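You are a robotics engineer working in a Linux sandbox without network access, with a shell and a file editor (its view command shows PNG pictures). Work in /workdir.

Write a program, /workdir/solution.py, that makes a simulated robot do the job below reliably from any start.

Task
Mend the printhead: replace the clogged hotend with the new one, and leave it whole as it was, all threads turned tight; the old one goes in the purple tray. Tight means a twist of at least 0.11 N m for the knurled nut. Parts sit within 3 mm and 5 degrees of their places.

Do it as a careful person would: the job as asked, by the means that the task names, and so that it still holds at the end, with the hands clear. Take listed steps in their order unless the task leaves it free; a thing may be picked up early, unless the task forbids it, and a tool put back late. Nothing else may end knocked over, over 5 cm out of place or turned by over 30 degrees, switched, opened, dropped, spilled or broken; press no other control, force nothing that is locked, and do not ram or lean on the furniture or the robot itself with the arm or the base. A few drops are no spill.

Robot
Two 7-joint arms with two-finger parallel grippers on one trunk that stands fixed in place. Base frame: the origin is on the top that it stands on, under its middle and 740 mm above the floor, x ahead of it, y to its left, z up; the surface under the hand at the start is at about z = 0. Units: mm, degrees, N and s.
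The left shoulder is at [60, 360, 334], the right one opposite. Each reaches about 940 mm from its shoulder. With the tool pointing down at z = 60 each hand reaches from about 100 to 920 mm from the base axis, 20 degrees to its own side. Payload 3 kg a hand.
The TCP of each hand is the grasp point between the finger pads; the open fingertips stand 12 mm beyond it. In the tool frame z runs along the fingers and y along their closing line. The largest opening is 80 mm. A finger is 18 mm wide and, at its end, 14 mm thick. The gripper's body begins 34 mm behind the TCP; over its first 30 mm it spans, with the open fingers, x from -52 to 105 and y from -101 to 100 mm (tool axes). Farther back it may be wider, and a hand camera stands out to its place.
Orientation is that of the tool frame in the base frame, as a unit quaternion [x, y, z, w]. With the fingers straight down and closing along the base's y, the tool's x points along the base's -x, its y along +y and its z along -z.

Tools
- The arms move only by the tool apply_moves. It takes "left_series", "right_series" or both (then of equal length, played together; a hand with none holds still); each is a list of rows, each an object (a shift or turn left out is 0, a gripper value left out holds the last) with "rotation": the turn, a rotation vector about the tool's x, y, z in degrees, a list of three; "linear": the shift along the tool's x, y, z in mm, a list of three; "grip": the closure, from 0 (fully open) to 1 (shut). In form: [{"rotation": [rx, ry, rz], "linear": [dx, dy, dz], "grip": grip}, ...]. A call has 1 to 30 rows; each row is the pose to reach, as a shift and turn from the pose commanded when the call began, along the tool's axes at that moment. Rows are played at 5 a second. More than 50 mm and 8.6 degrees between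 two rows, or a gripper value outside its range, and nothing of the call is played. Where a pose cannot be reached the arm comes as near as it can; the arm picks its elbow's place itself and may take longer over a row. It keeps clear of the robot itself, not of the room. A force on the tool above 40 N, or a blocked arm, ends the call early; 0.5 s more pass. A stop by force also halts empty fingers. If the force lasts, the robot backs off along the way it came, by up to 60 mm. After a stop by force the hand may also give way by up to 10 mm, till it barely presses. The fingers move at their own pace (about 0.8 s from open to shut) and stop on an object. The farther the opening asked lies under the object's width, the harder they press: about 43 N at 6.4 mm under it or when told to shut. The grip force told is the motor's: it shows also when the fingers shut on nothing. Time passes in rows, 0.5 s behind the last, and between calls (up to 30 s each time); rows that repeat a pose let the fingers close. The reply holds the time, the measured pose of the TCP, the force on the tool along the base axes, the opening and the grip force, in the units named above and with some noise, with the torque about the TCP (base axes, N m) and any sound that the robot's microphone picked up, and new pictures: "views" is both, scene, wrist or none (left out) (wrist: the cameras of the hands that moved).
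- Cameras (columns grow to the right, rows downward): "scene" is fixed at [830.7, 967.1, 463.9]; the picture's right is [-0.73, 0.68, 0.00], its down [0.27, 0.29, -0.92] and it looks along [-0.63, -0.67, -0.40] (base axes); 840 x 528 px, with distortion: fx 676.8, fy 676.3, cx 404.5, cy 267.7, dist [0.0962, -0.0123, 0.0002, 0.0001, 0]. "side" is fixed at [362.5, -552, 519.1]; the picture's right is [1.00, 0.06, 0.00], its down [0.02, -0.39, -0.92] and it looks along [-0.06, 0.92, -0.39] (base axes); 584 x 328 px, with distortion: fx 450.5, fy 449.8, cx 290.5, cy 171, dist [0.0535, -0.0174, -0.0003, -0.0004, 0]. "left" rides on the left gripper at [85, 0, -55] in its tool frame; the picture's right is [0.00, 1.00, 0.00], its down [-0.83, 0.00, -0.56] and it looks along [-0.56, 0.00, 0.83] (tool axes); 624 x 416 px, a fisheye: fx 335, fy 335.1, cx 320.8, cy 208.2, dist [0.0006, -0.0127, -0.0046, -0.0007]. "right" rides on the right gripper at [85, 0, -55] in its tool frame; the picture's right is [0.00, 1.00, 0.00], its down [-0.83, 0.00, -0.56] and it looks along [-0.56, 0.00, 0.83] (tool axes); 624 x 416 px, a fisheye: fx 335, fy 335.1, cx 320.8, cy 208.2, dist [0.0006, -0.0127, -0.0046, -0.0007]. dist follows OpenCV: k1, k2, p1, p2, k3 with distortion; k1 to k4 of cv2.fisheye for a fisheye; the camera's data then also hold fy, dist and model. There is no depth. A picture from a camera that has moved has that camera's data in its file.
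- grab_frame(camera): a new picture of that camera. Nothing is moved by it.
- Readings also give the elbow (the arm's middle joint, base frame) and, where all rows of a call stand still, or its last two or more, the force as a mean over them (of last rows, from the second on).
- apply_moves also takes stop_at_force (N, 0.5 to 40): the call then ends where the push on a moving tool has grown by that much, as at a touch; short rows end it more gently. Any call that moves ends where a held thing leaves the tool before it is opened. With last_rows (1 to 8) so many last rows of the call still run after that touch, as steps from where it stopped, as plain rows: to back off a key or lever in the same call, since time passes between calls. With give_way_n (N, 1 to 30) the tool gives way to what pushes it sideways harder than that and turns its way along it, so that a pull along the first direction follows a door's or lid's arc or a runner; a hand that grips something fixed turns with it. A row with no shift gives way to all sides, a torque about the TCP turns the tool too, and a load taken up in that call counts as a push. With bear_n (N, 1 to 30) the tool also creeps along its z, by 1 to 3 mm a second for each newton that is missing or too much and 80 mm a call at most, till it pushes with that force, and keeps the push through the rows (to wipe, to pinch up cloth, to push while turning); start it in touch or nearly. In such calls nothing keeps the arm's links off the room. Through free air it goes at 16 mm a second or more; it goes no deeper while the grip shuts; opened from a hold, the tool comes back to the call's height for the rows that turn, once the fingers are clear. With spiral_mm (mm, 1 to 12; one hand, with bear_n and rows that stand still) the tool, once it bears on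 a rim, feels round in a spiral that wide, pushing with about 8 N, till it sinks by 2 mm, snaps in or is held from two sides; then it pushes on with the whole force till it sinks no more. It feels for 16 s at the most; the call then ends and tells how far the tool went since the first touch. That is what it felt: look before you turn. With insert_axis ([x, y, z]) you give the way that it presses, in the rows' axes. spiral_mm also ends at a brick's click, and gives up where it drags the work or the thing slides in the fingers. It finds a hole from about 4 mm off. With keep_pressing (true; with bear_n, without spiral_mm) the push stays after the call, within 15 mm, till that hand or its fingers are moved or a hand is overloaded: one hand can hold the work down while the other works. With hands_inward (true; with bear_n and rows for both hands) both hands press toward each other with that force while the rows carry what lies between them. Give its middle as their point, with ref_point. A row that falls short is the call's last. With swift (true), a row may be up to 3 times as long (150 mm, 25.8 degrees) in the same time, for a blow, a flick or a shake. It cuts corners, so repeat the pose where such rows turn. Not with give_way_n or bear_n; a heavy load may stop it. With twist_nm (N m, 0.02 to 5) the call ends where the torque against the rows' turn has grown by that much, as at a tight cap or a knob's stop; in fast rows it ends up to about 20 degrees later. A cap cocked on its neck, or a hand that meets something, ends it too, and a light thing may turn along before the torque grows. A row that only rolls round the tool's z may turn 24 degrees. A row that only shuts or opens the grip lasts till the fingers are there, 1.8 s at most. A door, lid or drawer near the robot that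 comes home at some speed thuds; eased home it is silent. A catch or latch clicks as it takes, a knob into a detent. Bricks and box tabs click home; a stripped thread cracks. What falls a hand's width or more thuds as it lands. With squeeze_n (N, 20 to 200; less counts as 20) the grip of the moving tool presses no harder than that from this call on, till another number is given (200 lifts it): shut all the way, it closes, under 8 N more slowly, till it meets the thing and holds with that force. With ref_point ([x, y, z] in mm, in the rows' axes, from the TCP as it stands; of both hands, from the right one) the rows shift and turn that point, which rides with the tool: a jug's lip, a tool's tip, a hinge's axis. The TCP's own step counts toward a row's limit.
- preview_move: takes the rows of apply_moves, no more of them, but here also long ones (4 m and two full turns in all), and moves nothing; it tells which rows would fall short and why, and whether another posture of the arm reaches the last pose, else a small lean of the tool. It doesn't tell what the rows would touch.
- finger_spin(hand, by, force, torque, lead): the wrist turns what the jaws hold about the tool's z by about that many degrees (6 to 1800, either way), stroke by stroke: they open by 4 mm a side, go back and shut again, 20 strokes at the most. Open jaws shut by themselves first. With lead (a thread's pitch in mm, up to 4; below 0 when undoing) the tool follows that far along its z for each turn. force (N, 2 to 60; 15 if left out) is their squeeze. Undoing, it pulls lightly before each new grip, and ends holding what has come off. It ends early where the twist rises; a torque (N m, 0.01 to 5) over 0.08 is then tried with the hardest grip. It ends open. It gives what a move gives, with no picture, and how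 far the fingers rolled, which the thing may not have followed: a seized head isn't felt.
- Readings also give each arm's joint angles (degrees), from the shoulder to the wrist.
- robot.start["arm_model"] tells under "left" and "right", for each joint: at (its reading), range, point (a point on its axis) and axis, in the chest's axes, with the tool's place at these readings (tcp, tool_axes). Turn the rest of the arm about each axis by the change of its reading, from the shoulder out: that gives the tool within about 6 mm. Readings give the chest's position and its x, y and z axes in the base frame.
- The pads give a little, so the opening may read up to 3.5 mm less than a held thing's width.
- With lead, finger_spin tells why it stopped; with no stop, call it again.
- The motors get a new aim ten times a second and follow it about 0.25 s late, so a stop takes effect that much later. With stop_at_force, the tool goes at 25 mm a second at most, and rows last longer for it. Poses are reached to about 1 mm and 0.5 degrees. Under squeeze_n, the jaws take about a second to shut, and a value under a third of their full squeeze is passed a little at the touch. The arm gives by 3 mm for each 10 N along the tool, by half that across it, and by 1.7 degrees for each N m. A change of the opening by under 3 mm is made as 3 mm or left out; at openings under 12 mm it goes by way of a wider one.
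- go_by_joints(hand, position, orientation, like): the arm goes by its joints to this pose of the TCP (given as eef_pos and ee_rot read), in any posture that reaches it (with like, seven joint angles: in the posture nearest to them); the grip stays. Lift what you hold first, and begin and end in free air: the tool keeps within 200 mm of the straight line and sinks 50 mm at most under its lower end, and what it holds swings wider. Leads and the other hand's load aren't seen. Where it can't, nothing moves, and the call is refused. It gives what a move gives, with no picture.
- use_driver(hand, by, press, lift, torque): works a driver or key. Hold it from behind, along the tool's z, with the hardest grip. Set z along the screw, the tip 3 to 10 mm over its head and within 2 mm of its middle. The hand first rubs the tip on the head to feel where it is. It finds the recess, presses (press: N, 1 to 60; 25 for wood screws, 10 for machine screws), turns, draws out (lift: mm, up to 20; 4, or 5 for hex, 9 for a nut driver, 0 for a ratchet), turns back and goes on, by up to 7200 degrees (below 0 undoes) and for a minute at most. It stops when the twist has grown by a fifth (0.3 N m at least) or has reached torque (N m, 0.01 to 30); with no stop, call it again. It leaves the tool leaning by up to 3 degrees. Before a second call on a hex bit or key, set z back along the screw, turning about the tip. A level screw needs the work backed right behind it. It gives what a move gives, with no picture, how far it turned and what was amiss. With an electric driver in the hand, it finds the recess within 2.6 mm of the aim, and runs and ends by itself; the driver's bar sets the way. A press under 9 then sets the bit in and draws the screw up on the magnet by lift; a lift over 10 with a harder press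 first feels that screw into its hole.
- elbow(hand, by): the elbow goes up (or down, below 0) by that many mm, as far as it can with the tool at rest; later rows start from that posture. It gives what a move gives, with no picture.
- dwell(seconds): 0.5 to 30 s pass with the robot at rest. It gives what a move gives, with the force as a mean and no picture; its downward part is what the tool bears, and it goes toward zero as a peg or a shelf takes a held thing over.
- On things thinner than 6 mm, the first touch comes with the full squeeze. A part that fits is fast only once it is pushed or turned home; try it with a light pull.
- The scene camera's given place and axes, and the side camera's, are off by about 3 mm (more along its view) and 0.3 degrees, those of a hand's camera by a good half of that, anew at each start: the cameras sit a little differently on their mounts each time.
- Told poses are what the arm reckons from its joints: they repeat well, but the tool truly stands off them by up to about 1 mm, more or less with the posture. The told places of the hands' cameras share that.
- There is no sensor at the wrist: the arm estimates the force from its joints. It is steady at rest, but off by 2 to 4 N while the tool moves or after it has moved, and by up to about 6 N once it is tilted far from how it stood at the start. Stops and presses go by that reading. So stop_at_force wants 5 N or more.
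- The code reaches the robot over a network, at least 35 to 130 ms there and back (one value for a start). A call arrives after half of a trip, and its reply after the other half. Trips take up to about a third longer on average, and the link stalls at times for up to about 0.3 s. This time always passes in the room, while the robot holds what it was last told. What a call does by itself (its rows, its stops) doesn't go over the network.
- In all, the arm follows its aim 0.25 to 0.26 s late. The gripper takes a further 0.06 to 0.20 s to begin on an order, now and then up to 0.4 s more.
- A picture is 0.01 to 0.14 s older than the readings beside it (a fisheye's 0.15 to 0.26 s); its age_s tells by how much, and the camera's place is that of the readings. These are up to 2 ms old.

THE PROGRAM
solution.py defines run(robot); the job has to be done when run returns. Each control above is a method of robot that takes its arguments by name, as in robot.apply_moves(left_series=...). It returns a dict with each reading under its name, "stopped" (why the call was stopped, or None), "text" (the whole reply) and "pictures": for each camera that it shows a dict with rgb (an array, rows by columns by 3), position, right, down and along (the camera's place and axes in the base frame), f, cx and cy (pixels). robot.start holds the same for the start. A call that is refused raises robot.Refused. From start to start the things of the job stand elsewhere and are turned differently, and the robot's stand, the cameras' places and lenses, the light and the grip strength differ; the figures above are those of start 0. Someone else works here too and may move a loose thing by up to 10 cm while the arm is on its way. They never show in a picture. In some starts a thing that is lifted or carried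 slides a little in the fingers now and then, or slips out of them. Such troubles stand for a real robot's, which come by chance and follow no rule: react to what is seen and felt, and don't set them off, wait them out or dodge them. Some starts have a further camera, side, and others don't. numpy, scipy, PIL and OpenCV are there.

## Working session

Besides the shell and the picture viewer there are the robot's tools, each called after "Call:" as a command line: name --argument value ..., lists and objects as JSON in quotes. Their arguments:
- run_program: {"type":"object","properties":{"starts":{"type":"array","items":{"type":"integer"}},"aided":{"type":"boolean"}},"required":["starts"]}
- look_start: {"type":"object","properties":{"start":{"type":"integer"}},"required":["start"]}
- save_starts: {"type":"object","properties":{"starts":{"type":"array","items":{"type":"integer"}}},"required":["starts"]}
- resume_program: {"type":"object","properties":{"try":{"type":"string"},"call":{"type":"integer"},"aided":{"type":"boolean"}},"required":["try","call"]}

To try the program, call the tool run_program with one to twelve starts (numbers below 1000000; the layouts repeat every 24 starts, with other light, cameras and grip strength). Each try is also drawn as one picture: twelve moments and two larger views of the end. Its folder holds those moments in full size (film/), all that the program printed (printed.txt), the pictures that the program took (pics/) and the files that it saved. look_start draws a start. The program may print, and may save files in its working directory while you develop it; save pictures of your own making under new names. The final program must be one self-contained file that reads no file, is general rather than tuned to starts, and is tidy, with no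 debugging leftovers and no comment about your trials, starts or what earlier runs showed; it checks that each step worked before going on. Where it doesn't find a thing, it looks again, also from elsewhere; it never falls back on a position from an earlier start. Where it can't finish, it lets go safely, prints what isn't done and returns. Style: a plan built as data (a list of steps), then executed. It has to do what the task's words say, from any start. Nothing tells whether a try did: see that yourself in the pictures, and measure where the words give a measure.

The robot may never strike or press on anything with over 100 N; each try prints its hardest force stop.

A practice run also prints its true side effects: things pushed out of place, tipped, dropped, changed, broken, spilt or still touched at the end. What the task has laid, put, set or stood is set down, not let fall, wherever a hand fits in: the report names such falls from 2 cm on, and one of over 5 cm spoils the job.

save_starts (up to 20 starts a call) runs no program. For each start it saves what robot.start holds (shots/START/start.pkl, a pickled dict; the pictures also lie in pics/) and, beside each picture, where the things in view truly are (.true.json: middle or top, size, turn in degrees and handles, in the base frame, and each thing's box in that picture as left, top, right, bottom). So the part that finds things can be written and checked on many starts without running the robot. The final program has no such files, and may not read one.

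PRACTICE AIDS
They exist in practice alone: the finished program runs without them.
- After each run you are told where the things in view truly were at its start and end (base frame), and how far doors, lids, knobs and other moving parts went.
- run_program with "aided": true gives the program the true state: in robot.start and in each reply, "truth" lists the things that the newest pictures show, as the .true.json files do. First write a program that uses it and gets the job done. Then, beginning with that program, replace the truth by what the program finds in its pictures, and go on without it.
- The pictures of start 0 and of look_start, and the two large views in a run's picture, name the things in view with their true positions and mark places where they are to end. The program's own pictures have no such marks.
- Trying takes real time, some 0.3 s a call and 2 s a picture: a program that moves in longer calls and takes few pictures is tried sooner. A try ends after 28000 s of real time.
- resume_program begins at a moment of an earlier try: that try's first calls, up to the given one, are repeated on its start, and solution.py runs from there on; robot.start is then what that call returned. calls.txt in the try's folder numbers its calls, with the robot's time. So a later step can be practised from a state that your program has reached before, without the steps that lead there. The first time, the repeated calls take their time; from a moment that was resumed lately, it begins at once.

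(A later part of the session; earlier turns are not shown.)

```bash
cd /workdir; cat src/a_geometry.py src/b_shapes.py src/c_things.py src/d_vision.py
```

```text
"""Replace the clogged hotend of a printhead and put the head together again.

Units are mm, degrees and N. A pose is a 4 x 4 matrix in the base frame. Each thing has its own
frame, with the origin under its middle; on the head, +y points from the nozzle to the motor.
"""
import itertools
import re
from collections import namedtuple

import cv2
import numpy as np
from numpy.linalg import inv, norm
from scipy import ndimage
from scipy.spatial.transform import Rotation


class Trouble(Exception):
    """A step has not worked."""


# ------------------------------------------------------------------------------------ geometry

UP = np.array([0., 0., 1.])


def pose(x=0., y=0., z=0., rx=0., ry=0., rz=0.):
    """A shift and a rotation vector as a matrix."""
    matrix = np.eye(4)
    matrix[:3, :3] = Rotation.from_rotvec([rx, ry, rz], degrees=True).as_matrix()
    matrix[:3, 3] = x, y, z
    return matrix


def raised(matrix, by):
    return pose(z=by) @ matrix


def motion(start, end):
    """The shift and the rotation vector from one pose to another, in the axes of the first."""
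    step = inv(start) @ end
    return np.r_[step[:3, 3], Rotation.from_matrix(step[:3, :3]).as_rotvec(degrees=True)]


def line(start, end, step):
    """Poses along the straight way, at most `step` mm and 8 degrees apart."""
    way = motion(start, end)
    count = int(max(norm(way[:3]) / step, norm(way[3:]) / 8)) + 1
    return [start @ pose(*way * (k + 1) / count) for k in range(count)]


def carry(matrix, points):
    return np.asarray(points, float) @ matrix[:3, :3].T + matrix[:3, 3]


def unit(vectors):
    return vectors / (norm(vectors, axis=-1, keepdims=True) + 1e-12)


def dot(a, b):
    return (a * b).sum(-1)


def circle(degrees):
    return np.stack([np.cos(np.radians(degrees)), np.sin(np.radians(degrees))], -1)


def yaw_of(matrix):
    return np.degrees(np.arctan2(-matrix[0, 1], matrix[1, 1]))


def wrap(degrees, period=360.):
    return (degrees + period / 2) % period - period / 2


def level(matrix, z):
    """The pose with the same place and heading that stands upright at height `z`."""
    return pose(*matrix[:2, 3], z, rz=yaw_of(matrix))


# -------------------------------------------------------------------------------------- shapes

def beyond(a, b):
    """Signed distance from a square edge, given those from its two faces."""
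    return np.sqrt(np.maximum(a, 0) ** 2 + np.maximum(b, 0) ** 2) + np.minimum(np.maximum(a, b), 0)


class Solid:
    """A prism with rounded corners, so a box or a cylinder, that stands on the z axis of `frame`.

    `edges` names those of its edges that show well in a picture: t(op), b(ottom) and s(ides).
    """

    def __init__(self, colour, half_x, half_y, corner, bottom, top, frame, edges):
        self.colour, self.frame, self.edges = colour, frame, edges
        self.core, self.corner = np.array([half_x, half_y]) - corner, corner
        self.bottom, self.top = bottom, top
        outward = circle(np.arange(2.5, 360, 5))
        self.rim = np.sign(outward) * self.core + corner * outward

    def placed(self, frame):
        return Solid(self.colour, *(self.core + self.corner), self.corner, self.bottom, self.top,
                     frame @ self.frame, self.edges)

    def distance(self, points):
        """Signed distance of points from the surface."""
        x, y, z = np.moveaxis((points - self.frame[:3, 3]) @ self.frame[:3, :3], -1, 0)
        side = beyond(np.abs(x) - self.core[0], np.abs(y) - self.core[1]) - self.corner
        return beyond(side, np.maximum(self.bottom - z, z - self.top))

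    def slabs(self):
        """Pairs of parallel planes, just under the surface: normal, low and high offset."""
        outward = circle(np.arange(0, 180, 22.5))
        reach = np.abs(outward) @ self.core + .98 * self.corner - .2
        normals = np.r_[np.c_[outward, 0 * reach], [UP]] @ self.frame[:3, :3].T
        shift = normals @ self.frame[:3, 3]
        return np.c_[normals, np.r_[-reach, self.bottom + .2] + shift, np.r_[reach, self.top - .2] + shift]

    def end_edges(self):
        """Points on the two end faces' outlines, each with its direction."""
        loop = np.r_[self.rim, self.rim[:1]]
        run = np.r_[0, np.cumsum(norm(np.diff(loop, axis=0), axis=1))]
        count = 2 * int(np.clip(run[-1] / 5.5, 8, 32))
        at = (np.arange(count) + .25) / count * run[-1]
        points = np.c_[np.interp(at, run, loop[:, 0]), np.interp(at, run, loop[:, 1])]
        along = np.c_[unit(np.diff(loop, axis=0))[np.searchsorted(run, at) - 1], 0 * at]
        return [np.c_[carry(self.frame, np.c_[points, z + 0 * at]), along @ self.frame[:3, :3].T]
                for key, z in (('t', self.top), ('b', self.bottom)) if key in self.edges]

    def side_edges(self, eye):
        """Points on the two lines where the side wall ends as seen from `eye`."""
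        eye = carry(inv(self.frame), eye)[:2]
        rays = self.rim - eye
        bearing = np.arctan2(rays @ [eye[1], -eye[0]], -rays @ eye)
        count = int(np.clip((self.top - self.bottom) / 3, 1, 8))
        heights = self.bottom + (np.arange(count) + .5) / count * (self.top - self.bottom)
        points = [[*self.rim[k], z] for k in (bearing.argmin(), bearing.argmax()) for z in heights]
        return np.c_[carry(self.frame, points), np.tile(self.frame[:3, 2], (len(points), 1))]


def box(colour, half_x, y0, y1, bottom, top, x=0., corner=0., edges='tbs'):
    return Solid(colour, half_x, (y1 - y0) / 2, corner, bottom, top, pose(x, (y0 + y1) / 2), edges)


def post(colour, radius, bottom, top, x=0., y=0., edges='tbs'):
    return Solid(colour, radius, radius, radius, bottom, top, pose(x, y), edges)


def ring(radius, z, x=0., y=0., colour=None):
    """The rim of a hole or of a flat mark."""
    return post(colour, radius, z - .41, z, x, y, 't')


def barrel(colour, radius, y0, y1, edges='tbs'):
    """A cylinder on the axis of a hotend."""
    return Solid(colour, radius, radius, radius, y0, y1, pose(z=11, rx=-90), edges)


class Shape:
    """Solids that belong together, and further lines that are drawn on them."""

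    def __init__(self, solids, lines=np.zeros((0, 6))):
        self.solids, self.lines = solids, lines
        self.slabs = np.array([solid.slabs() for solid in solids if solid.top - solid.bottom > .5])
        self.fixed_edges = np.vstack([lines] + [edge for solid in solids for edge in solid.end_edges()])

    def joined(self, other, frame):
        lines = np.c_[carry(frame, other.lines[:, :3]), other.lines[:, 3:] @ frame[:3, :3].T]
        return Shape(self.solids + [solid.placed(frame) for solid in other.solids], np.r_[self.lines, lines])

    def distance(self, points):
        return np.min([solid.distance(points) for solid in self.solids if solid.top - solid.bottom > .5], 0)

    def hides(self, points, eye):
        normals = self.slabs[..., :3]
        start, slope = normals @ points.T, normals @ (eye - points).T + 1e-9
        low, high = (self.slabs[..., 3:4] - start) / slope, (self.slabs[..., 4:] - start) / slope
        enter, leave = np.minimum(low, high).max(1), np.maximum(low, high).min(1)
        return (np.maximum(enter, 0) < np.minimum(leave, 1)).any(0)

    def edges(self, eye):
        """The edge points that are seen from `eye`, each with its direction."""
        edges = np.vstack([self.fixed_edges] + [s.side_edges(eye) for s in self.solids if 's' in s.edges])
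        return edges[~self.hides(edges[:, :3], eye)]


# -------------------------------------------------------------------------------------- things

STUDS = ((-20, 20), (20, -20))
STUD_TOP = 101
PITCH = .7
THREAD = 4.3  # how far a nut rises till it is free


def polyline(corners, count):
    corners = np.array(corners, float)
    return np.array([[*(a + share * (b - a)), *unit(b - a)]
                     for a, b in zip(corners, corners[1:]) for share in (np.arange(count) + .5) / count])


def carriage_shape():
    solids = [box('dark', 57.7, -53.7, 101.7, 0, 13, corner=8.5, edges='tb'),
              box('green', 30.5, -32, 92, 24, 31, edges=''),
              box('green', 26, -32, -14, 31, 45, edges=''), box('green', 26, 14, 26, 31, 45, edges=''),
              box('pale', 21, 45, 87, 31, 66, corner=5.3, edges='t'), ring(8.87, 66, y=66), ring(5.5, 66, y=66)]
    solids += [ring(2.57, 67, x, 66 + y) for x in (-15.46, 15.46) for y in (-15.46, 15.46)]
    return Shape(solids + [post(None, 2, 45, STUD_TOP, x, y, '') for x, y in STUDS])


def plate_shape(colour, half, height, rings=(), lines=np.zeros((0, 6))):
    holes = [ring(2.28, height, x, y) for x in (-20, 20) for y in (-20, 20)]
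    return Shape([box(colour, half, -half, half, 0, height, corner=3.1), *holes, *rings], lines)


def honeycomb():
    cells = [8.59 * np.array([a + b / 2, .866 * b]) for a in range(-2, 3) for b in range(-2, 3) if abs(a + b) < 3]
    return np.array([[*(cell + 3.25 * n), 7.9, -n[1], n[0], 0] for cell in cells for n in circle(np.arange(0, 360, 60))])


def bridge_shape(colour, front, gap, arch, horns=()):
    """A bar on two legs, with a hole through each leg."""
    solids = [box(colour, 26, front, 6, arch, 13.7, edges='ts'), ring(2.39, 13.7, -20), ring(2.39, 13.7, 20)]
    solids += [box(colour, (26 - gap) / 2, front, 6, 0, arch, x=side * (26 + gap) / 2, edges='bs') for side in (-1, 1)]
    lines = [polyline([(-gap, y, arch), (gap, y, arch)], 6) for y in (front, 6)]
    lines += [polyline([(side * x, y, 10.8) for x, y in horns], 2) for side in (-1, 1) if horns]
    return Shape(solids, np.vstack(lines))


def hotend_shape(colour):
    return Shape([box(colour, 9.3, -27.5, -16.3, 1, 21.6, corner=.8), barrel('steel', 10.7, -12.2, 12.85),
                  barrel('steel', 7.75, 14, 17.8, 'ts'), barrel('steel', 5, 17.8, 23.8, ''),
                  barrel('steel', 7.8, 23.8, 27.8)])


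class Thing:
    """A thing of the job, and where it is known to be: on the table, on the head or in a hand.

    `bulk` are solids that enclose it, `period` is the turn after which it looks the same, `width`
    what the fingers close on, `grip` the y and z of the TCP when they do, `seat` its pose on the head.
    """

    def __init__(self, name, shape, bulk, period=360, width=0., grip=(0., 14.), seat=None):
        self.name, self.shape, self.bulk, self.period = name, shape, Shape(bulk), period
        self.width, self.grip, self.seat = width, grip, seat
        self.radius = max(norm(carry(s.frame, np.c_[s.rim, 0 * s.rim[:, 0]]), axis=1).max() for s in bulk)
        self.holder = self.offset = None
        self.lost = True

    @property
    def place(self):
        return self.holder.place @ self.offset if self.holder else self.offset

    def put(self, place, holder=None):
        self.holder, self.offset, self.lost = holder, inv(holder.place) @ place if holder else place, False

    def grasp(self, turn=0., lean=0., side=0.):
        """The tool's pose in the thing's frame; at turn 0 the camera is on its +y side."""
        pads = pose(0, self.grip[0], self.grip[1] - 10, rz=turn - 90)
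        return pads @ pose(rx=side) @ pose(ry=180 + lean) @ pose(z=-10)

    def distance(self, points):
        return self.bulk.distance(carry(inv(self.place), points))


def make_things():
    nut = Shape([post('brass', 8.65, 3, 11.85), post(None, 5, 0, 3, edges=''), ring(2.15, 11.85)])
    duct = bridge_shape('orange', -16, 11.7, 11.6, ((25.5, -16), (15.7, -23.8), (7.3, -23.8), (11.7, -16)))
    shroud = plate_shape('green', 26.45, 9.5, [ring(19, 9.5, colour='wood')])
    fan = plate_shape('black', 24.85, 14.65, [ring(23.5, 14.65), ring(9.1, 14.6, colour='brass')])
    hotend = [box(None, 11, -35, 28, 0, 22)], 360, 22, (0, 21.5), pose(0, .4, 34)
    things = [
        Thing('carriage', carriage_shape(),
              [box(None, 58, -54, 102, 0, 13), box(None, 31, -45, 92, 0, 67), box(None, 29, -29, 29, 0, 104)]),
        Thing('tray', Shape([box('purple', 70, -55, 55, 0, 27, corner=12, edges='t')]),
              [box(None, 70, -55, 55, 0, 28, corner=12)], 180),
        Thing('new hotend', hotend_shape('red'), *hotend),
        Thing('old hotend', hotend_shape('black'), *hotend),
        Thing('clamp', bridge_shape('blue', -6, 9, 8.25), [box(None, 26, -6, 6, 0, 14)], 180, 52, (0, 17.5),
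              pose(0, 20, 45)),
        Thing('duct', duct, [box(None, 26, -24, 6, 0, 14)], 360, 52, (-3, 17.5), pose(0, -20, 45)),
        Thing('shroud', shroud, [box(None, 27, -27, 27, 0, 10)], 90, 53, seat=pose(z=59)),
        Thing('fan', fan, [box(None, 25, -25, 25, 0, 15)], 90, 50, seat=pose(z=69)),
        Thing('grille', plate_shape('pale', 25, 7.9, lines=honeycomb()), [box(None, 25, -25, 25, 0, 8)], 180, 50,
              seat=pose(z=84)),
        Thing('rear nut', nut, [post(None, 9, 0, 12)], 0, 18, seat=pose(*STUDS[0], 92)),
        Thing('front nut', nut, [post(None, 9, 0, 12)], 0, 18, seat=pose(*STUDS[1], 92)),
    ]
    return {thing.name: thing for thing in things}


# -------------------------------------------------------------------------------------- vision

CAMERA = pose(85, 0, -55, rz=90) @ pose(rx=-34.2)
FINGER_LINE = .69  # below this share of its height, a picture shows the hand itself

# Log red over green, log green over blue and log brightness, each less that of the wooden top:
# the usual value and its spread.
COLOURS = {
    'wood': ((0, -.01, -.1), (.045, .08, .5)),
    'pale': ((-.12, -.18, -.1), (.05, .06, .5)),
    'steel': ((-.15, -.29, -.5), (.06, .08, .45)),
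    'dark': ((-.18, -.32, -1.2), (.07, .09, .45)),
    'black': ((-.14, -.28, -1.85), (.09, .12, .55)),
    'green': ((-.26, -.14, -.85), (.08, .1, .5)),
    'brass': ((.09, .6, -.5), (.1, .22, .65)),
    'blue': ((-.57, -.87, -.6), (.17, .22, .6)),
    'orange': ((.5, .5, -.5), (.16, .24, .6)),
    'red': ((.76, -.05, -.75), (.2, .17, .6)),
    'purple': ((.28, -1.1, -.6), (.19, .3, .6)),
}


def gripper(opening):
    """Fingers and palm in the tool frame."""
    solids = [box(None, 24, -103, 103, -100, -33)]
    for side in (-1, 1):
        for half_x, inner, outer, back, front in ((11, 1.5, 17, -9, 14), (13, 2, 32, -40, -8)):
            solids.append(box(None, half_x, *sorted(side * (opening / 2 + np.array([inner, outer]))), back, front))
    return Shape(solids)


class View:
    """One picture of a hand camera, with the pose of the tool that took it."""

    def __init__(self, picture, tcp, opening, mount):
        self.picture, self.mount = picture, mount
        self.tool = pose(*tcp)
        self.tool[:3, :3] = np.array([picture['right'], picture['down'], picture['along']]).T @ CAMERA[:3, :3].T
        self.image = cv2.GaussianBlur(picture['rgb'].astype(np.float32), (0, 0), .6)
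        self.blinds = [(gripper(opening), self.tool)]
        logs = np.log(cv2.GaussianBlur(self.image, (0, 0), .8) + 8)
        self.tones = np.dstack([logs[..., 0] - logs[..., 1], logs[..., 1] - logs[..., 2], logs.mean(2)])
        some = self.tones[::3, ::3].reshape(-1, 3)
        wood = some[((some > (.07, .2, 4.5)) & (some < (.27, .46, 6))).all(1)]
        self.tones -= np.median(wood, axis=0) if len(wood) > .02 * len(some) else (.15, .32, 4.9)

    @property
    def eye(self):
        return (self.tool @ self.mount)[:3, 3]

    def project(self, points, correction=np.eye(4)):
        local = carry(inv(self.tool @ self.mount @ correction), points)
        radius = np.hypot(local[..., 0], local[..., 1]) + 1e-9
        angle = np.minimum(np.arctan2(radius, local[..., 2]), 1.3)
        bent = angle * np.polyval([*self.picture['dist'][::-1], 1], angle * angle) / radius
        p = self.picture
        return local[..., :2] * bent[..., None] * [p['f'], p['fy']] + [p['cx'], p['cy']]

    def shows(self, points):
        pixels = self.project(points)
        seen = ((pixels > 5) & (pixels < np.array(self.image.shape[1::-1]) - 6)).all(-1)
        for shape, place in self.blinds:
            seen &= ~shape.hides(carry(inv(place), points), carry(inv(place), self.eye))
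        return seen

    def silhouette(self, solids):
        mask = np.zeros(self.image.shape[:2], np.uint8)
        for solid in solids:
            heights = np.linspace(solid.bottom, solid.top, 6)
            outline = carry(solid.frame, [(*point, z) for point in solid.rim[::4] for z in heights])
            outline = outline[carry(inv(self.tool @ self.mount), outline)[:, 2] > 30]
            if len(outline):
                cv2.fillConvexPoly(mask, cv2.convexHull(self.project(outline).astype(np.int32)), 1)
        return mask

    def likeness(self, colour):
        usual, spread = np.array(COLOURS[colour], np.float32)
        return np.exp(-.35 * (((self.tones - usual) / spread) ** 2).sum(2))

    def spread_out(self, image, grid):
        """The image's values where a grid of points shows in it, and how well each point is seen."""
        rows, columns = image.shape
        clear = np.ones((rows, columns), np.float32)
        clear[int(FINGER_LINE * rows):] = 0
        pixels = self.project(grid).astype(np.float32)
        values, seen = (cv2.remap(layer, pixels[..., 0], pixels[..., 1], cv2.INTER_LINEAR) for layer in (image, clear))
        rays = self.eye - grid
        return values, seen * np.maximum(rays[..., 2], 0) ** 2 / dot(rays, rays) ** 2

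    def contrast(self, pixels, normals, offsets):
        """How fast the colour changes along each normal, at offsets half a pixel apart."""
        steps = np.r_[offsets[0] - .5, offsets, offsets[-1] + .5]
        profile = 0
        for aside in (-.7, 0, .7):
            at = (pixels + aside * normals[:, ::-1] * [1, -1])[:, None] + steps[:, None] * normals[:, None]
            at = at.astype(np.float32)
            profile = profile + cv2.remap(self.image, at[..., 0], at[..., 1], cv2.INTER_CUBIC) / 3
        return norm(profile[:, 2:] - profile[:, :-2], axis=2)


def sight(view, shape, place, free):
    """Where the shape's edges should show, their normals, and how they move with each unknown."""
    edges = shape.edges(carry(inv(place), view.eye))
    edges = edges[view.shows(carry(place, edges[:, :3]))]
    points = carry(place, edges[:, :3])
    pixels = view.project(points)
    normals = unit(view.project(carry(place, edges[:, :3] + .2 * edges[:, 3:])) - pixels)[:, ::-1] * [1, -1]
    slopes = []
    for k in free:
        nudge = pose(*np.eye(6)[k % 6] * .01)
        moved = view.project(carry(place @ nudge, edges[:, :3])) if k < 6 else view.project(points, nudge)
        slopes.append(dot(moved - pixels, normals) / .01)
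    return pixels, normals, np.array(slopes).T


def snap(views, shape, guess, spans):
    """The pose within `spans` of the guess at which most edges meet a contrast, and its score."""
    free = np.flatnonzero(spans)
    total, count, trials = 0, 0, None
    for view in views:
        pixels, normals, slopes = sight(view, shape, guess, free)
        if len(pixels) < 10:
            continue
        if trials is None:
            travel = np.percentile(np.abs(slopes), 80, axis=0) * np.array(spans)[free]
            trials = np.array(list(itertools.product(*(
                np.linspace(-span, span, 2 * int(np.clip(far / 1.3, 1, 11)) + 1)
                for span, far in zip(np.array(spans)[free], travel)))), np.float32)
        reach = int(np.abs(slopes).max(0) @ np.array(spans)[free]) + 6
        contrast = np.sqrt(view.contrast(pixels, normals, np.arange(-reach, reach + .1, .5)))
        ridge = ndimage.gaussian_filter1d(contrast, 1) - ndimage.gaussian_filter1d(contrast, 7)
        index = np.rint(2 * (trials @ slopes.T.astype(np.float32) + reach)).astype(int)
        total = total + np.minimum(ridge, 1.5)[np.arange(len(pixels)), index].sum(1)
        count += len(pixels)
    if not count:
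        return guess, 0.
    step = np.zeros(6)
    step[free] = trials[total.argmax()]
    return guess @ pose(*step), total.max() / count


def fit(views, shape, guess, slack):
    """Lay the shape's edges on those in the pictures; returns the pose and the share that agrees.

    `slack` is how far each of the pose's six numbers may be off the guess; with six more numbers,
    the camera's place on its mount is found as well.
    """
    slack = np.array(slack, float)
    free = np.flatnonzero(slack)
    place, moved, share = guess, np.zeros(len(free)), 0.
    for reach in (3.5, 2.5, 2, 1.5, 1.5):
        offsets = np.arange(-reach - .5, reach + .6, .5)
        slopes, misses, strengths = [], [], []
        for view in views:
            pixels, normals, slope = sight(view, shape, place, free)
            if len(pixels) < 10:
                continue
            contrast = view.contrast(pixels, normals, offsets)
            before, middle, after = contrast[:, :-2], contrast[:, 1:-1], contrast[:, 2:]
            peaks = (middle >= before) * (middle > after) * middle
            best = np.arange(len(pixels)), (peaks * np.exp(-.8 * (offsets[1:-1] / reach) ** 2)).argmax(1)
            bend = np.minimum((before - 2 * middle + after)[best], -1e-6)
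            slopes.append(slope)
            misses.append(offsets[1:-1][best[1]] + np.clip(.25 * (before - after)[best] / bend, -.25, .25))
            strengths.append(np.clip((peaks[best] - 3) / 10, 0, 1))
        if not slopes:
            return guess, 0.
        slope, miss, strength = np.vstack(slopes), np.hstack(misses), np.hstack(strengths)
        change, prior = np.zeros(len(free)), slack[free] ** -2
        for _ in range(8):
            weight = 4 * strength / (1 + (4 * (miss - slope @ change) / reach) ** 2) ** 2
            change = np.linalg.solve(np.diag(prior) + slope.T @ (slope * weight[:, None]),
                                     slope.T @ (weight * miss) - prior * moved)
        moved += change
        step = np.zeros(12)
        step[free] = change
        place = place @ pose(*step[:6])
        for view in views:
            view.mount = view.mount @ pose(*step[6:])
        share = ((np.abs(miss - slope @ change) < .7) & (strength > .15)).mean()
    return place, share


def ground(low, high, step, z=0.):
    """A level grid of points."""
    x, y = np.meshgrid(np.arange(low[0], high[0], step), np.arange(low[1], high[1], step), indexing='ij')
    return np.dstack([x, y, np.full(x.shape, z)])


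def colour_marks(shape):
    """Points on top of a shape and round it, grouped by their colour and height."""
    corners = np.vstack([carry(s.frame, np.c_[s.rim, np.full(len(s.rim), z)])
                         for s in shape.solids for z in (s.bottom, s.top)])
    low, high = corners.min(0), corners.max(0)
    step = np.sqrt(np.prod((high - low)[:2])) / 9
    points = ground(low + step / 2, high, step).reshape(-1, 3)
    owners = [None] * len(points)
    for solid in shape.solids:
        middle = carry(solid.frame, [0, 0, (solid.top + solid.bottom) / 2])
        top = middle[2] + (solid.top - solid.bottom) / 2 * abs(solid.frame[2, 2])
        for k in np.flatnonzero(solid.distance(points + middle * UP) < 0):
            if solid.colour and (owners[k] is None or top >= owners[k][1] - .5):
                owners[k] = solid.colour, round(top)
    marks = {owner: points[[o == owner for o in owners], :2] for owner in set(owners) if owner}
    outward = circle(np.arange(0, 360, 15))
    marks['wood', 4] = (low + high)[:2] / 2 + np.clip(1.4 * outward, -1, 1) * ((high - low)[:2] / 2 + 9)
    return marks


def search(views, shape, low, high, step, period=360):
    """The likeliest places of a shape on the table, by its colours: (score, pose), best first."""
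    marks = colour_marks(shape)
    rim = int(max(norm(points, axis=1).max() for points in marks.values()) / step) + 2
    maps = {}
    for colour in {colour for colour, _ in marks}:
        layers = [view.likeness(colour) for view in views]
        for height in (height for other, height in marks if other == colour):
            grid = ground(np.array(low) - rim * step, np.array(high) + rim * step, step, height)
            values, weights = np.array([v.spread_out(layer, grid) for v, layer in zip(views, layers)]).swapaxes(0, 1)
            maps[colour, height] = ((values * weights).sum(0) / (weights.sum(0) + 1e-9)).astype(np.float32)
    rows, columns = grid.shape[0] - 2 * rim, grid.shape[1] - 2 * rim
    yaws, scores = np.arange(0, max(period, 1), 10), []
    for yaw in yaws:
        logs = []
        for key, points in marks.items():
            cells = rim + np.rint(points @ pose(rz=yaw)[:2, :2].T / step).astype(int)
            logs.append(np.log(sum(maps[key][i:i + rows, j:j + columns] for i, j in cells) / len(cells) + .03))
        scores.append(np.exp(np.average(logs, axis=0, weights=[len(points) ** .5 for points in marks.values()])))
    scores, turns, found = np.max(scores, 0), np.argmax(scores, 0), []
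    for _ in range(3):
        i, j = np.unravel_index(scores.argmax(), scores.shape)
        found.append((scores[i, j], pose(*grid[i + rim, j + rim, :2], rz=yaws[turns[i, j]])))
        scores[max(i - rim, 0):i + rim, max(j - rim, 0):j + rim] = 0
    return found
```

```bash
cd /workdir; cat src/e_kinematics.py src/f_room.py src/g_arm.py src/h_planner.py
```

```text
# ---------------------------------------------------------------------------------- kinematics

# The right arm; the left one is its mirror image.
SHOULDER = np.array([60., -360., 334.])
MIRROR = {'right': np.array([1., 1., 1.]), 'left': np.array([1., -1., 1.])}
LOWEST, HIGHEST = np.array([[-164, -99, -164, 6, -164, -33, -209], [164, 99, 164, 174, 164, 179, 119.]])
UPPER_ARM, FOREARM, ELBOW_OFFSET, WRIST_OFFSET, HAND_LENGTH = 316, 384, 82.5, 88, 207

# For each joint: its axis, its place on the link before, and balls (x, y, z, radius) that fill its own link.
LINKS = (
    ('z', (0, 0, 0), ((0, 0, -150, 58), (0, -36, -76, 60), (0, -72, 0, 57), (0, 0, 0, 57))),
    ('y', (0, 0, 0), ((0, 72, 0, 57), (0, 36, 76, 60), (0, 0, 150, 58))),
    ('z', (0, 0, 0), ((0, 0, 220, 58), (41, 28, 268, 62), (ELBOW_OFFSET, 55, UPPER_ARM, 57))),
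    ('y', (ELBOW_OFFSET, 0, UPPER_ARM), ((0, -55, 0, 57), (-41, -28, 50, 60), (-ELBOW_OFFSET, 0, 110, 58))),
    ('z', (-ELBOW_OFFSET, 0, FOREARM), ((0, 15, -205, 58), (0, 55, -135, 48), (0, 72, -65, 45), (0, 75, 0, 55))),
    ('y', (0, 0, 0), ((0, 0, 0, 50), (-WRIST_OFFSET, 0, -30, 47))),
    ('z', (-WRIST_OFFSET, 0, 0), ((0, 0, 65, 48),)),
)
RADII = [ball[3] for _, _, balls in LINKS for ball in balls]
TRUNK, FOLDING = 8, 15  # the balls before the first of these are the shoulder; those from the second on can meet it


def angle_about(axis, start, end):
    return np.degrees(np.arctan2(dot(np.cross(start, end), axis), dot(start, end)))


def postures(hand, tool, step=3.):
    """All joint angles that reach a pose, one row for each step of the last joint and each branch."""
    mirror = MIRROR[hand]
    axes = mirror[:, None] * tool[:3, :3] * mirror
    rolls = np.arange(LOWEST[6], HIGHEST[6], step)
    wrist_branch, shoulder_branch = np.repeat([[1, -1, 1, -1], [1, 1, -1, -1]], len(rolls), 1)[..., None]
    rolls = np.tile(rolls, 4)
    outward = circle(180 - rolls) @ axes[:, :2].T
    sixth = np.cross(outward, axes[:, 2])
    span = mirror * tool[:3, 3] - HAND_LENGTH * axes[:, 2] - WRIST_OFFSET * outward - SHOULDER
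    length, span = norm(span, axis=1, keepdims=True), unit(span)
    upper, lower = np.hypot(UPPER_ARM, ELBOW_OFFSET), np.hypot(FOREARM, ELBOW_OFFSET)
    with np.errstate(invalid='ignore'):
        at_wrist, at_shoulder = (np.arccos((length ** 2 + near ** 2 - far ** 2) / (2 * length * near))
                                 + np.arcsin(ELBOW_OFFSET / near) for near, far in ((lower, upper), (upper, lower)))
        flat = span - dot(span, sixth)[:, None] * sixth
        share = np.cos(at_wrist) / norm(flat, axis=1, keepdims=True)
        fifth = share * unit(flat) + wrist_branch * np.sqrt(1 - share ** 2) * np.cross(sixth, unit(flat))
    fourth = unit(np.cross(span, fifth))
    third = np.cos(at_shoulder) * span + np.sin(at_shoulder) * np.cross(span, fourth)
    second = shoulder_branch * unit(np.cross(UP, third))
    joints = np.c_[angle_about(UP, [0, 1, 0], second), angle_about(second, UP, third),
                   angle_about(third, second, fourth), np.degrees(at_wrist + at_shoulder),
                   angle_about(fifth, fourth, sixth), angle_about(sixth, fifth, axes[:, 2]), rolls]
    return joints[((joints >= LOWEST) & (joints <= HIGHEST)).all(1)]


def skeleton(hand, joints):
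    """For rows of joint angles: the poses of the tool, and the balls that fill the arm."""
    mirror, turn, origin, centres = MIRROR[hand], np.eye(3), SHOULDER, []
    for angles, (axis, offset, balls) in zip(joints.T, LINKS):
        origin = origin + turn @ offset
        turn = turn @ Rotation.from_euler(axis, angles[:, None], degrees=True).as_matrix()
        centres.append(origin[..., None, :] + np.array(balls)[:, :3] @ turn.swapaxes(1, 2))
    tools = np.tile(np.eye(4), (len(joints), 1, 1))
    tools[:, :3, :3] = mirror[:, None] * turn * mirror
    tools[:, :3, 3] = mirror * (origin + HAND_LENGTH * turn[..., 2])
    return tools, np.dstack([mirror * np.concatenate(centres, 1), np.tile(RADII, (len(joints), 1))])


def hand_balls(opening):
    """Balls that fill the wrist, the camera, the palm and, the last four, the fingers, in the tool frame."""
    balls = [(0, 0, -195, 46), (0, 0, -66, 32), (-38, 0, -80, 22), (50, 0, -80, 18), (90, 0, -60, 24)]
    for y, z, radius in ((42, -66, 32), (80, -78, 28), (84, -52, 20),
                         (opening / 2 + 17, -20, 15), (opening / 2 + 7, 1, 11)):
        balls += [(0, y, z, radius), (0, -y, z, radius)]
    return np.array(balls, float)


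def ball_gaps(some, others):
    """The free space between each of some balls and the nearest of the others."""
    some, others = some[..., :, None, :], others[..., None, :, :]
    return (norm(some[..., :3] - others[..., :3], axis=-1) - some[..., 3] - others[..., 3]).min(-1)


def outlook(hand, bearing, distance, height, pitch=0.):
    """The plain posture for a tool that looks down, at a bearing from its shoulder towards its own side."""
    shoulder = MIRROR[hand] * SHOULDER
    turn = pose(*shoulder[:2], height, rz=bearing * np.sign(shoulder[1]))
    joints = postures(hand, turn @ pose(distance, ry=180 + pitch), 1.)
    return joints[np.abs(joints[:, [2, 4]]).sum(1).argmin()]


def strain(joints):
    """How awkward each posture is: twisted, or close to the end of a joint's range."""
    room = np.minimum(joints - LOWEST, HIGHEST - joints)
    twist = np.abs(joints[:, 2]) / 60 + np.abs(joints[:, 4]) / 60
    return twist + (np.maximum(1 - room / [20, 20, 20, 10, 12, 8, 30], 0) ** 2).sum(1) * 6


# ---------------------------------------------------------------------------------------- room

def stand():
    """The arms' columns and the mast between them."""
    solids = [post(None, 46, 0, 90), box(None, 85, -32, 32, 85, 125, x=-20),
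              Solid(None, 18, 18, 18, 0, 700, pose(0, 3, 100, ry=-10.3), '')]
    for y in (-360, 360):
        solids += [box(None, 113, y - 92, y + 92, 0, 40, x=20, corner=75), post(None, 86, 0, 160, 60, y)]
    return Shape(solids)


def disc(radius):
    return cv2.getStructuringElement(cv2.MORPH_ELLIPSE, (2 * radius + 1, 2 * radius + 1))


class Room:
    """What stands on the table, apart from the things of the job, and where its top is bare."""

    LOW, HIGH, CELL, FINE, TALLEST, CLUTTER = np.array([-260, -960, 0]), np.array([1060, 960, 480]), 12, 4, 280, 45

    def __init__(self):
        self.stand = stand()
        self.columns = [post(None, 60, 0, 340, 60, y) for y in (-360, 360)]
        axes = (np.arange(low, high, self.CELL) for low, high in zip(self.LOW, (*self.HIGH[:2], self.TALLEST)))
        self.voxels = np.stack(np.meshgrid(*axes, indexing='ij'), -1).astype(np.float32) + self.CELL / 2
        self.votes = np.zeros((3, *self.voxels.shape[:3]), np.float32)
        self.top = ground(self.LOW, self.HIGH, self.FINE)
        self.wood, self.weight = np.zeros((2, *self.top.shape[:2]))
        self.bare = np.zeros(self.top.shape[:2])
        self.fill(np.full(self.voxels.shape[:2], self.TALLEST))

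    def fill(self, heights):
        free = heights[..., None] < np.arange(self.CELL / 2, self.HIGH[2], self.CELL)
        self.heights, self.field = heights, (ndimage.distance_transform_edt(free) - .5) * self.CELL

    def add(self, view, solids):
        """Carve away the space in front of the table tops and of the known `solids`."""
        red, green, bright = np.moveaxis(cv2.GaussianBlur(view.tones, (0, 0), .8), 2, 0)
        wood = (np.abs(red) < .075) & (green > -.1) & (green < .2) & (bright > -1.1)
        grey = (np.abs(red + .21) < .045) & (np.abs(green + .35) < .065) & (bright > -.45)
        card = (np.abs(red + .11) < .06) & (np.abs(green + .19) < .1) & ((bright > -.35) | (green > -.16))
        wood, grey, card = (cv2.morphologyEx(mask.astype(np.uint8), cv2.MORPH_OPEN, disc(radius))
                            for mask, radius in ((wood, 2), (grey, 4), (card, 1)))
        empty = cv2.erode(wood | grey, disc(1)) | cv2.dilate(view.silhouette(solids), disc(4))
        telling = empty | (1 - cv2.dilate(view.silhouette(self.stand.solids + self.columns), disc(8)))
        telling[int(FINGER_LINE * len(telling)):] = 0
        layers = np.dstack([empty, telling, cv2.morphologyEx(card, cv2.MORPH_CLOSE, disc(12))]) * telling[..., None]
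        pixels = view.project(self.voxels).reshape(len(self.voxels), -1, 2).astype(np.float32)
        votes = cv2.remap(layers, pixels, None, cv2.INTER_NEAREST).reshape(self.voxels.shape)
        self.votes += np.moveaxis(votes, 3, 0)
        values, weight = view.spread_out(wood.astype(np.float32), self.top)
        self.wood, self.weight = self.wood + values * weight, self.weight + weight

    def settle(self, solids):
        """Turn the votes into distances: low clutter counts, and tall cards that stand on the table."""
        self.bare = ndimage.distance_transform_edt(self.wood > .6 * self.weight + 1e-12) * self.FINE
        corners = cv2.convexHull(np.argwhere(self.bare > 40)[:, ::-1] * self.FINE // self.CELL)
        table = cv2.dilate(cv2.fillConvexPoly(np.zeros(self.voxels.shape[:2], np.uint8), corners, 1), disc(3))
        (empty, looks, cards), heights = self.votes, self.voxels[..., 2]
        solid = (empty == 0) & (looks > 0)
        by_the_mast = (self.voxels[..., 0] < 110) & (np.abs(self.voxels[..., 1]) < 300)
        card = ndimage.binary_opening(solid & (cards > .55 * looks) & ~by_the_mast, np.ones((2, 2, 2)))
        labels = ndimage.label(card)[0]
        tall = (labels > 0) & np.isin(labels, labels[..., 0][table > 0])
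        unseen = (empty == 0) & (looks < 2) & (heights > 2 * self.CLUTTER)
        tall = ndimage.binary_propagation(tall, np.ones((1, 1, 3)), tall | unseen)
        feet = self.voxels[:, :, 0]
        clear = (self.bare_radius(feet) > 16) | (Shape(solids).distance(feet) < 24)
        self.fill(((tall | (solid & (heights < self.CLUTTER))) * heights).max(2) * ~clear)

    def distance(self, points):
        index = np.moveaxis((points - self.LOW) / self.CELL - .5, -1, 0)
        return ndimage.map_coordinates(self.field, index, order=1, mode='nearest')

    def bare_radius(self, points):
        index = np.moveaxis((points[..., :2] - self.LOW[:2]) / self.FINE, -1, 0)
        return ndimage.map_coordinates(self.bare, index, order=1)




# ----------------------------------------------------------------------------------------- arm

class Arm:
    """One arm: where its tool is (`place`), where it was last told to be (`aim`) and what it holds."""

    def __init__(self, robot, hand):
        self.robot, self.hand = robot, hand
        self.mount, self.doubt = CAMERA, 3.
        self.rest = outlook(hand, 140, 620, 520)
        self.load, self.awkward, self.refused = None, [], []
        self.read(robot.start)
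        self.aim, self.hover = self.place, 420

    def read(self, reply):
        self.place = pose(*reply[f'{self.hand}_eef_pos'])
        self.place[:3, :3] = Rotation.from_quat(reply[f'{self.hand}_ee_rot']).as_matrix()
        self.joints = np.array(reply[f'{self.hand}_joint angles'], float)
        self.opening, self.squeeze = reply[f'{self.hand}_grip_width'], reply[f'{self.hand}_grip_force']
        if self.load and self.squeeze < 4:
            thing, self.load, self.aim = self.load, None, self.place
            thing.put(level(thing.place, 0))
            thing.lost = True
            raise Trouble(f'the {thing.name} slipped out of the fingers')

    def rows(self, way):
        """The rows for a list of (pose, opening or None)."""
        steps = [motion(self.aim, tool).tolist() for tool, _ in way]
        return [{'linear': step[:3], 'rotation': step[3:], **({} if opening is None else {'grip': 1 - opening / 80})}
                for step, (_, opening) in zip(steps, way)]

    def reachable(self, tools):
        """How many of these poses, one after the other, are in reach."""
        rows = self.rows([(tool, None) for tool in tools])
        text = self.robot.preview_move(**{f'{self.hand}_series': rows})['text']
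        short = re.search(r'fall short\D*(\d+)', text)
        return int(short[1]) - 1 if short else len(tools)

    def play(self, way, force=None):
        """Go through a list of (pose, opening or None); with `force`, tells whether a touch ended it."""
        options = {'stop_at_force': force} if force else {}
        for first in range(0, len(way), 30):
            part = way[first:first + 30]
            reply = self.robot.apply_moves(**{f'{self.hand}_series': self.rows(part)}, **options)
            tools, self.aim = [self.aim] + [tool for tool, _ in part], part[-1][0]
            self.read(reply)
            if reply['stopped'] and force and "row's line" in reply['text']:
                passed = [tool for start, end in zip(tools, tools[1:]) for tool in line(start, end, .2)]
                self.aim = min(passed, key=lambda tool: norm(tool[:3, 3] - self.place[:3, 3]))
                return True
            self.check_arrival(reply)
        return False

    def check_arrival(self, reply):
        miss = motion(self.aim, self.place)
        if reply['stopped'] or norm(miss[:3]) > 6 or norm(miss[3:]) > 4:
            self.aim = self.place
            self.awkward.append(self.joints)
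            raise Trouble(reply['stopped'] or f'the {self.hand} arm fell short')

    def move(self, goal, step=40., opening=None):
        self.play([(tool, opening) for tool in line(self.aim, goal, step)])

    def feel(self, goal, force, slowly=14.):
        """Go straight to a pose, the last stretch slowly; tells whether something was touched."""
        way = motion(self.aim, goal)
        share = 1 - slowly / (norm(way[:3]) + 1e-6)
        near = self.aim @ pose(*way * max(share, 0))
        tools = (line(self.aim, near, 5) if share > 0 else []) + line(near, goal, 2)
        return self.play([(tool, None) for tool in tools], force)

    def grip(self, opening):
        self.play([(self.aim, opening)])

    def rise(self):
        """Go straight up to the height that the tool came down from, as far as that is in reach."""
        if self.hover > self.aim[2, 3] + 1:
            way = line(self.aim, raised(self.aim, self.hover - self.aim[2, 3]), 25)
            self.play([(tool, None) for tool in way[:self.reachable(way)]])

    def swing(self, joints):
        """Go to a posture by the joints; tells whether the robot would do so."""
        tool = skeleton(self.hand, joints[None])[0][0]
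        orientation = Rotation.from_matrix(tool[:3, :3]).as_quat().tolist()
        try:
            reply = self.robot.go_by_joints(hand=self.hand, position=tool[:3, 3].tolist(), orientation=orientation,
                                            like=joints.tolist())
        except self.robot.Refused:
            self.refused.append((self.joints + joints) / 2)
            return False
        self.aim, self.hover = tool, tool[2, 3]
        self.read(reply)
        self.check_arrival(reply)
        return True

    def tighten(self, torque):
        """Let the wrist turn what is between the fingers; tells whether the twist rose to `torque`."""
        reply = self.robot.finger_spin(hand=self.hand, by=240, force=20, torque=torque, lead=PITCH)
        self.read(reply)
        self.aim = self.place
        return 'rose to the torque' in reply['text']

    def look(self, opening=None):
        """Come to rest, with the fingers at this opening, and take a picture."""
        self.grip(opening)
        picture = self.robot.grab_frame(camera=self.hand)['pictures'][self.hand]
        return View(picture, self.place[:3, 3], self.opening, self.mount)


# ------------------------------------------------------------------------------------- planner

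Reach = namedtuple('Reach', 'cost joints', defaults=(np.inf, None))

MARGIN, NARROW = 25, 8  # the free space that is wanted round the arm, and the least that will do
SHYNESS = 14  # the robot keeps its own parts this far apart
OVER_STUDS = 132  # the lowest TCP height at which a held part clears the head


def cheapest(options, price, patience=60):
    """The (cost, option) with the lowest cost; an option is a tuple that begins with a cost of its own."""
    best = np.inf, None
    for option in sorted(options, key=lambda option: option[0]):
        if option[0] >= best[0] or patience == 0:
            break
        cost = option[0] + price(*option[1:])
        patience -= bool(np.isfinite(cost))
        best = min(best, (cost, option), key=lambda pair: pair[0])
    return best


class Planner:
    """Chooses postures and ways that keep an arm off the room, the things and the robot itself."""

    def __init__(self, things, arms):
        self.things, self.room, self.random = things, Room(), np.random.default_rng(0)
        self.idle = {arm.hand: skeleton(other.hand, other.rest[None])[1][0, :10] for arm, other in zip(arms, arms[::-1])}

    def gaps(self, arm, balls, touching=(), grounded=0):
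        """The least free space round sets of balls; the last `grounded` of each may touch the table."""
        points, radii = balls[..., :3], balls[..., 3]
        floor = np.minimum(points[..., 2], self.room.distance(points) + np.interp(points[..., 2], (60, 130), (12, -6)))
        floor[..., floor.shape[-1] - grounded:] = np.inf
        free, low = np.minimum(floor, self.room.stand.distance(points) - SHYNESS), points[..., 2] - radii < 150
        for thing in self.things:
            if low.any() and not (thing.holder or thing.lost or thing in touching):
                free[low] = np.minimum(free[low], thing.distance(points[low]))
        return np.minimum(free - radii, ball_gaps(balls, self.idle[arm.hand]) - SHYNESS).min(-1)

    def arm_gaps(self, arm, joints, hand):
        """For rows of joint angles: the balls of the `hand`, and the free space round the rest of the arm."""
        tools, balls = skeleton(arm.hand, joints)
        hands = np.tile(hand, (len(joints), 1, 1))
        hands[..., :3] = hand[:, :3] @ tools[:, :3, :3].swapaxes(1, 2) + tools[:, None, :3, 3]
        own = ball_gaps(np.concatenate([hands, balls[:, FOLDING:]], 1), balls[:, :TRUNK]).min(-1) - SHYNESS
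        return hands, np.minimum(own, self.gaps(arm, balls[:, TRUNK:]))

    def priced(self, arm, tool, opening, touching=()):
        """The postures that reach a pose without touching anything, and how awkward each is."""
        hand = hand_balls(opening)
        gap = self.gaps(arm, np.c_[carry(tool, hand[:, :3]), hand[:, 3]], touching, 4)
        joints = postures(arm.hand, tool, 5.) if gap > 0 else np.zeros((0, 7))
        joints = joints[np.abs(joints[:, 2]) < 110]
        if not len(joints):
            return joints, np.zeros(0)
        gaps = np.minimum(self.arm_gaps(arm, joints, hand)[1], gap)
        failures = sum(np.abs(joints - tried).max(1) < 20 for tried in arm.awkward)
        costs = strain(joints) + 4 * np.maximum(1 - gaps / MARGIN, 0) ** 2 + 4 * failures
        return joints[gaps > 0], costs[gaps > 0]

    def reach(self, arm, tool, opening, touching=(), lowest=70):
        """The best posture over a pose, at least `lowest` high, from which the tool can go straight down to it."""
        best = Reach()
        joints, costs = self.priced(arm, tool, opening, touching)
        for height, fine in ((45, 0), (75, 3), (105, 1.2), (OVER_STUDS, .6), (155, 0)):
            if len(joints) and height >= tool[2, 3] - 5:
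                above, prices = self.priced(arm, raised(tool, height - tool[2, 3]), opening, touching)
                jumps = np.abs(above[:, None] - joints).max(2)
                smooth = jumps.min(1) < 30
                joints, costs = above[smooth], np.maximum(prices, costs[jumps.argmin(1)])[smooth]
                totals = costs + fine + np.abs(joints - arm.joints).max(1, initial=0) / 400
                if height >= lowest and totals.min(initial=np.inf) < best.cost:
                    best = Reach(totals.min(), joints[totals.argmin()])
        return best

    def sweep(self, arm, joints, touching=()):
        """The free space round the whole arm and its load, for rows of joint angles."""
        hand = hand_balls(arm.opening)
        if arm.load:
            solid = arm.load.bulk.solids[0]
            rim = carry(solid.frame, np.c_[solid.rim[4::9], np.full(8, solid.bottom)])
            hand = np.r_[hand, np.c_[carry(arm.load.offset, rim), np.zeros(8)]]
        hands, gaps = self.arm_gaps(arm, joints, hand)
        return np.minimum(gaps, self.gaps(arm, hands, touching))

    def targets(self, arm, ends, trees):
        """Postures to grow the trees towards: first the plain ways round, then ever more at random."""
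        axes = np.eye(7)
        own = axes[0] + axes[6]
        high = outlook(arm.hand, 0, 450, 450) * (1 - own)
        yield ends[1]
        for lift in (10, 22, 45):
            yield from (joints - lift * axes[1] for joints in (*ends, ends.mean(0)))
        for count in range(500):
            tree = trees[count % 2]
            joints = tree[self.random.integers(len(tree))][-1]
            yield joints * own + high if count % 5 == 0 else joints + self.random.normal(0, 14, 7)

    def route(self, arm, goal):
        """A roomy way to a posture, found by growing a tree of ways from each end; None if there is none."""
        def advance(start, end):
            joints = np.linspace(start, end, int(np.abs(end - start).max() / 2) + 2)
            wanted = np.minimum((end_gaps + np.abs(joints[:, None] - ends).max(2) / 2).min(1), margin) - 3
            free = self.sweep(arm, joints) > wanted
            for refused in arm.refused:
                free &= np.abs(joints - refused).max(1) > 3
            return end if free.all() else joints[int(.7 * free.argmin())]

        ends, trees = np.array([arm.joints, goal]), ([[arm.joints]], [[goal]])
        end_gaps = self.sweep(arm, ends)
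        for count, target in enumerate(self.targets(arm, ends, trees)):
            margin, target = np.interp(count, (100, 400), (MARGIN, NARROW)), np.clip(target, LOWEST + 4, HIGHEST - 4)
            for tree in trees[::(-1) ** count]:
                branch = min(tree, key=lambda way: norm(way[-1] - target))
                target = advance(branch[-1], target)
                tree.append(branch + [target])
            if trees[0][-1][-1] is trees[1][-1][-1]:
                break
        else:
            return None
        rest, way = trees[0][-1][1:] + trees[1][-1][-2::-1], [arm.joints]
        while rest:
            skip = next((k for k in range(len(rest) - 1, 0, -1) if advance(way[-1], rest[k]) is rest[k]), 0)
            way, rest = way + [rest[skip]], rest[skip + 1:]
        return legs(arm.hand, way)

    def spots(self, thing, near, arms):
        """Bare places on the table for a thing, as (cost, pose): near a point, and handy for these arms."""
        points = ground(near[:2] - 600, near[:2] + 600, 24).reshape(-1, 3)
        space = self.room.bare_radius(points)
        for other in self.things:
            if other is not thing and not (other.holder or other.lost):
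                space = np.minimum(space, other.distance(points + 5 * UP) - 10)
        costs = norm(points[:, :2] - near[:2], axis=1) / 120 + np.maximum(thing.radius + 45 - space, 0) / 20
        for arm in arms:
            away = norm((points - MIRROR[arm.hand] * SHOULDER)[:, :2], axis=1)
            costs += np.maximum(np.abs(away - 540) - 200, 0) / 30
            space[np.abs(away - 500) > 290] = 0
        return [(cost, pose(*point)) for cost, point, free in zip(costs, points, space) if free > thing.radius + 20]

    def viewpoints(self, arm, target):
        """Postures that look down on the surroundings of a point, from different sides; the best first."""
        found = []
        for yaw in range(0, 360, 60):
            options = [(abs(lean) / 20, pose(*target[:2], rz=yaw) @ pose(ry=180 + lean) @ pose(42, 0, -230))
                       for lean in (0, -15, 15, -30, 30)]
            cost, option = cheapest(options, lambda tool: self.priced(arm, tool, 80)[1].min(initial=np.inf))
            if option:
                joints, costs = self.priced(arm, option[1], 80)
                found.append((cost, joints[costs.argmin()]))
        return sorted(found, key=lambda pair: pair[0])


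def legs(hand, way):
    """The postures to go to, with more of them where the tool would swing wide or sink."""
    if len(way) > 2:
        return legs(hand, way[:2]) + legs(hand, way[1:])
    path = skeleton(hand, np.linspace(way[0], way[-1], 15))[0][:, :3, 3]
    wide = norm(path - np.linspace(path[0], path[-1], 15), axis=1).max() > 120
    if wide or path[:, 2].min() < path[[0, -1], 2].min() - 30:
        return legs(hand, [way[0], (way[0] + way[1]) / 2, way[1]])
    return [way[-1]]
```

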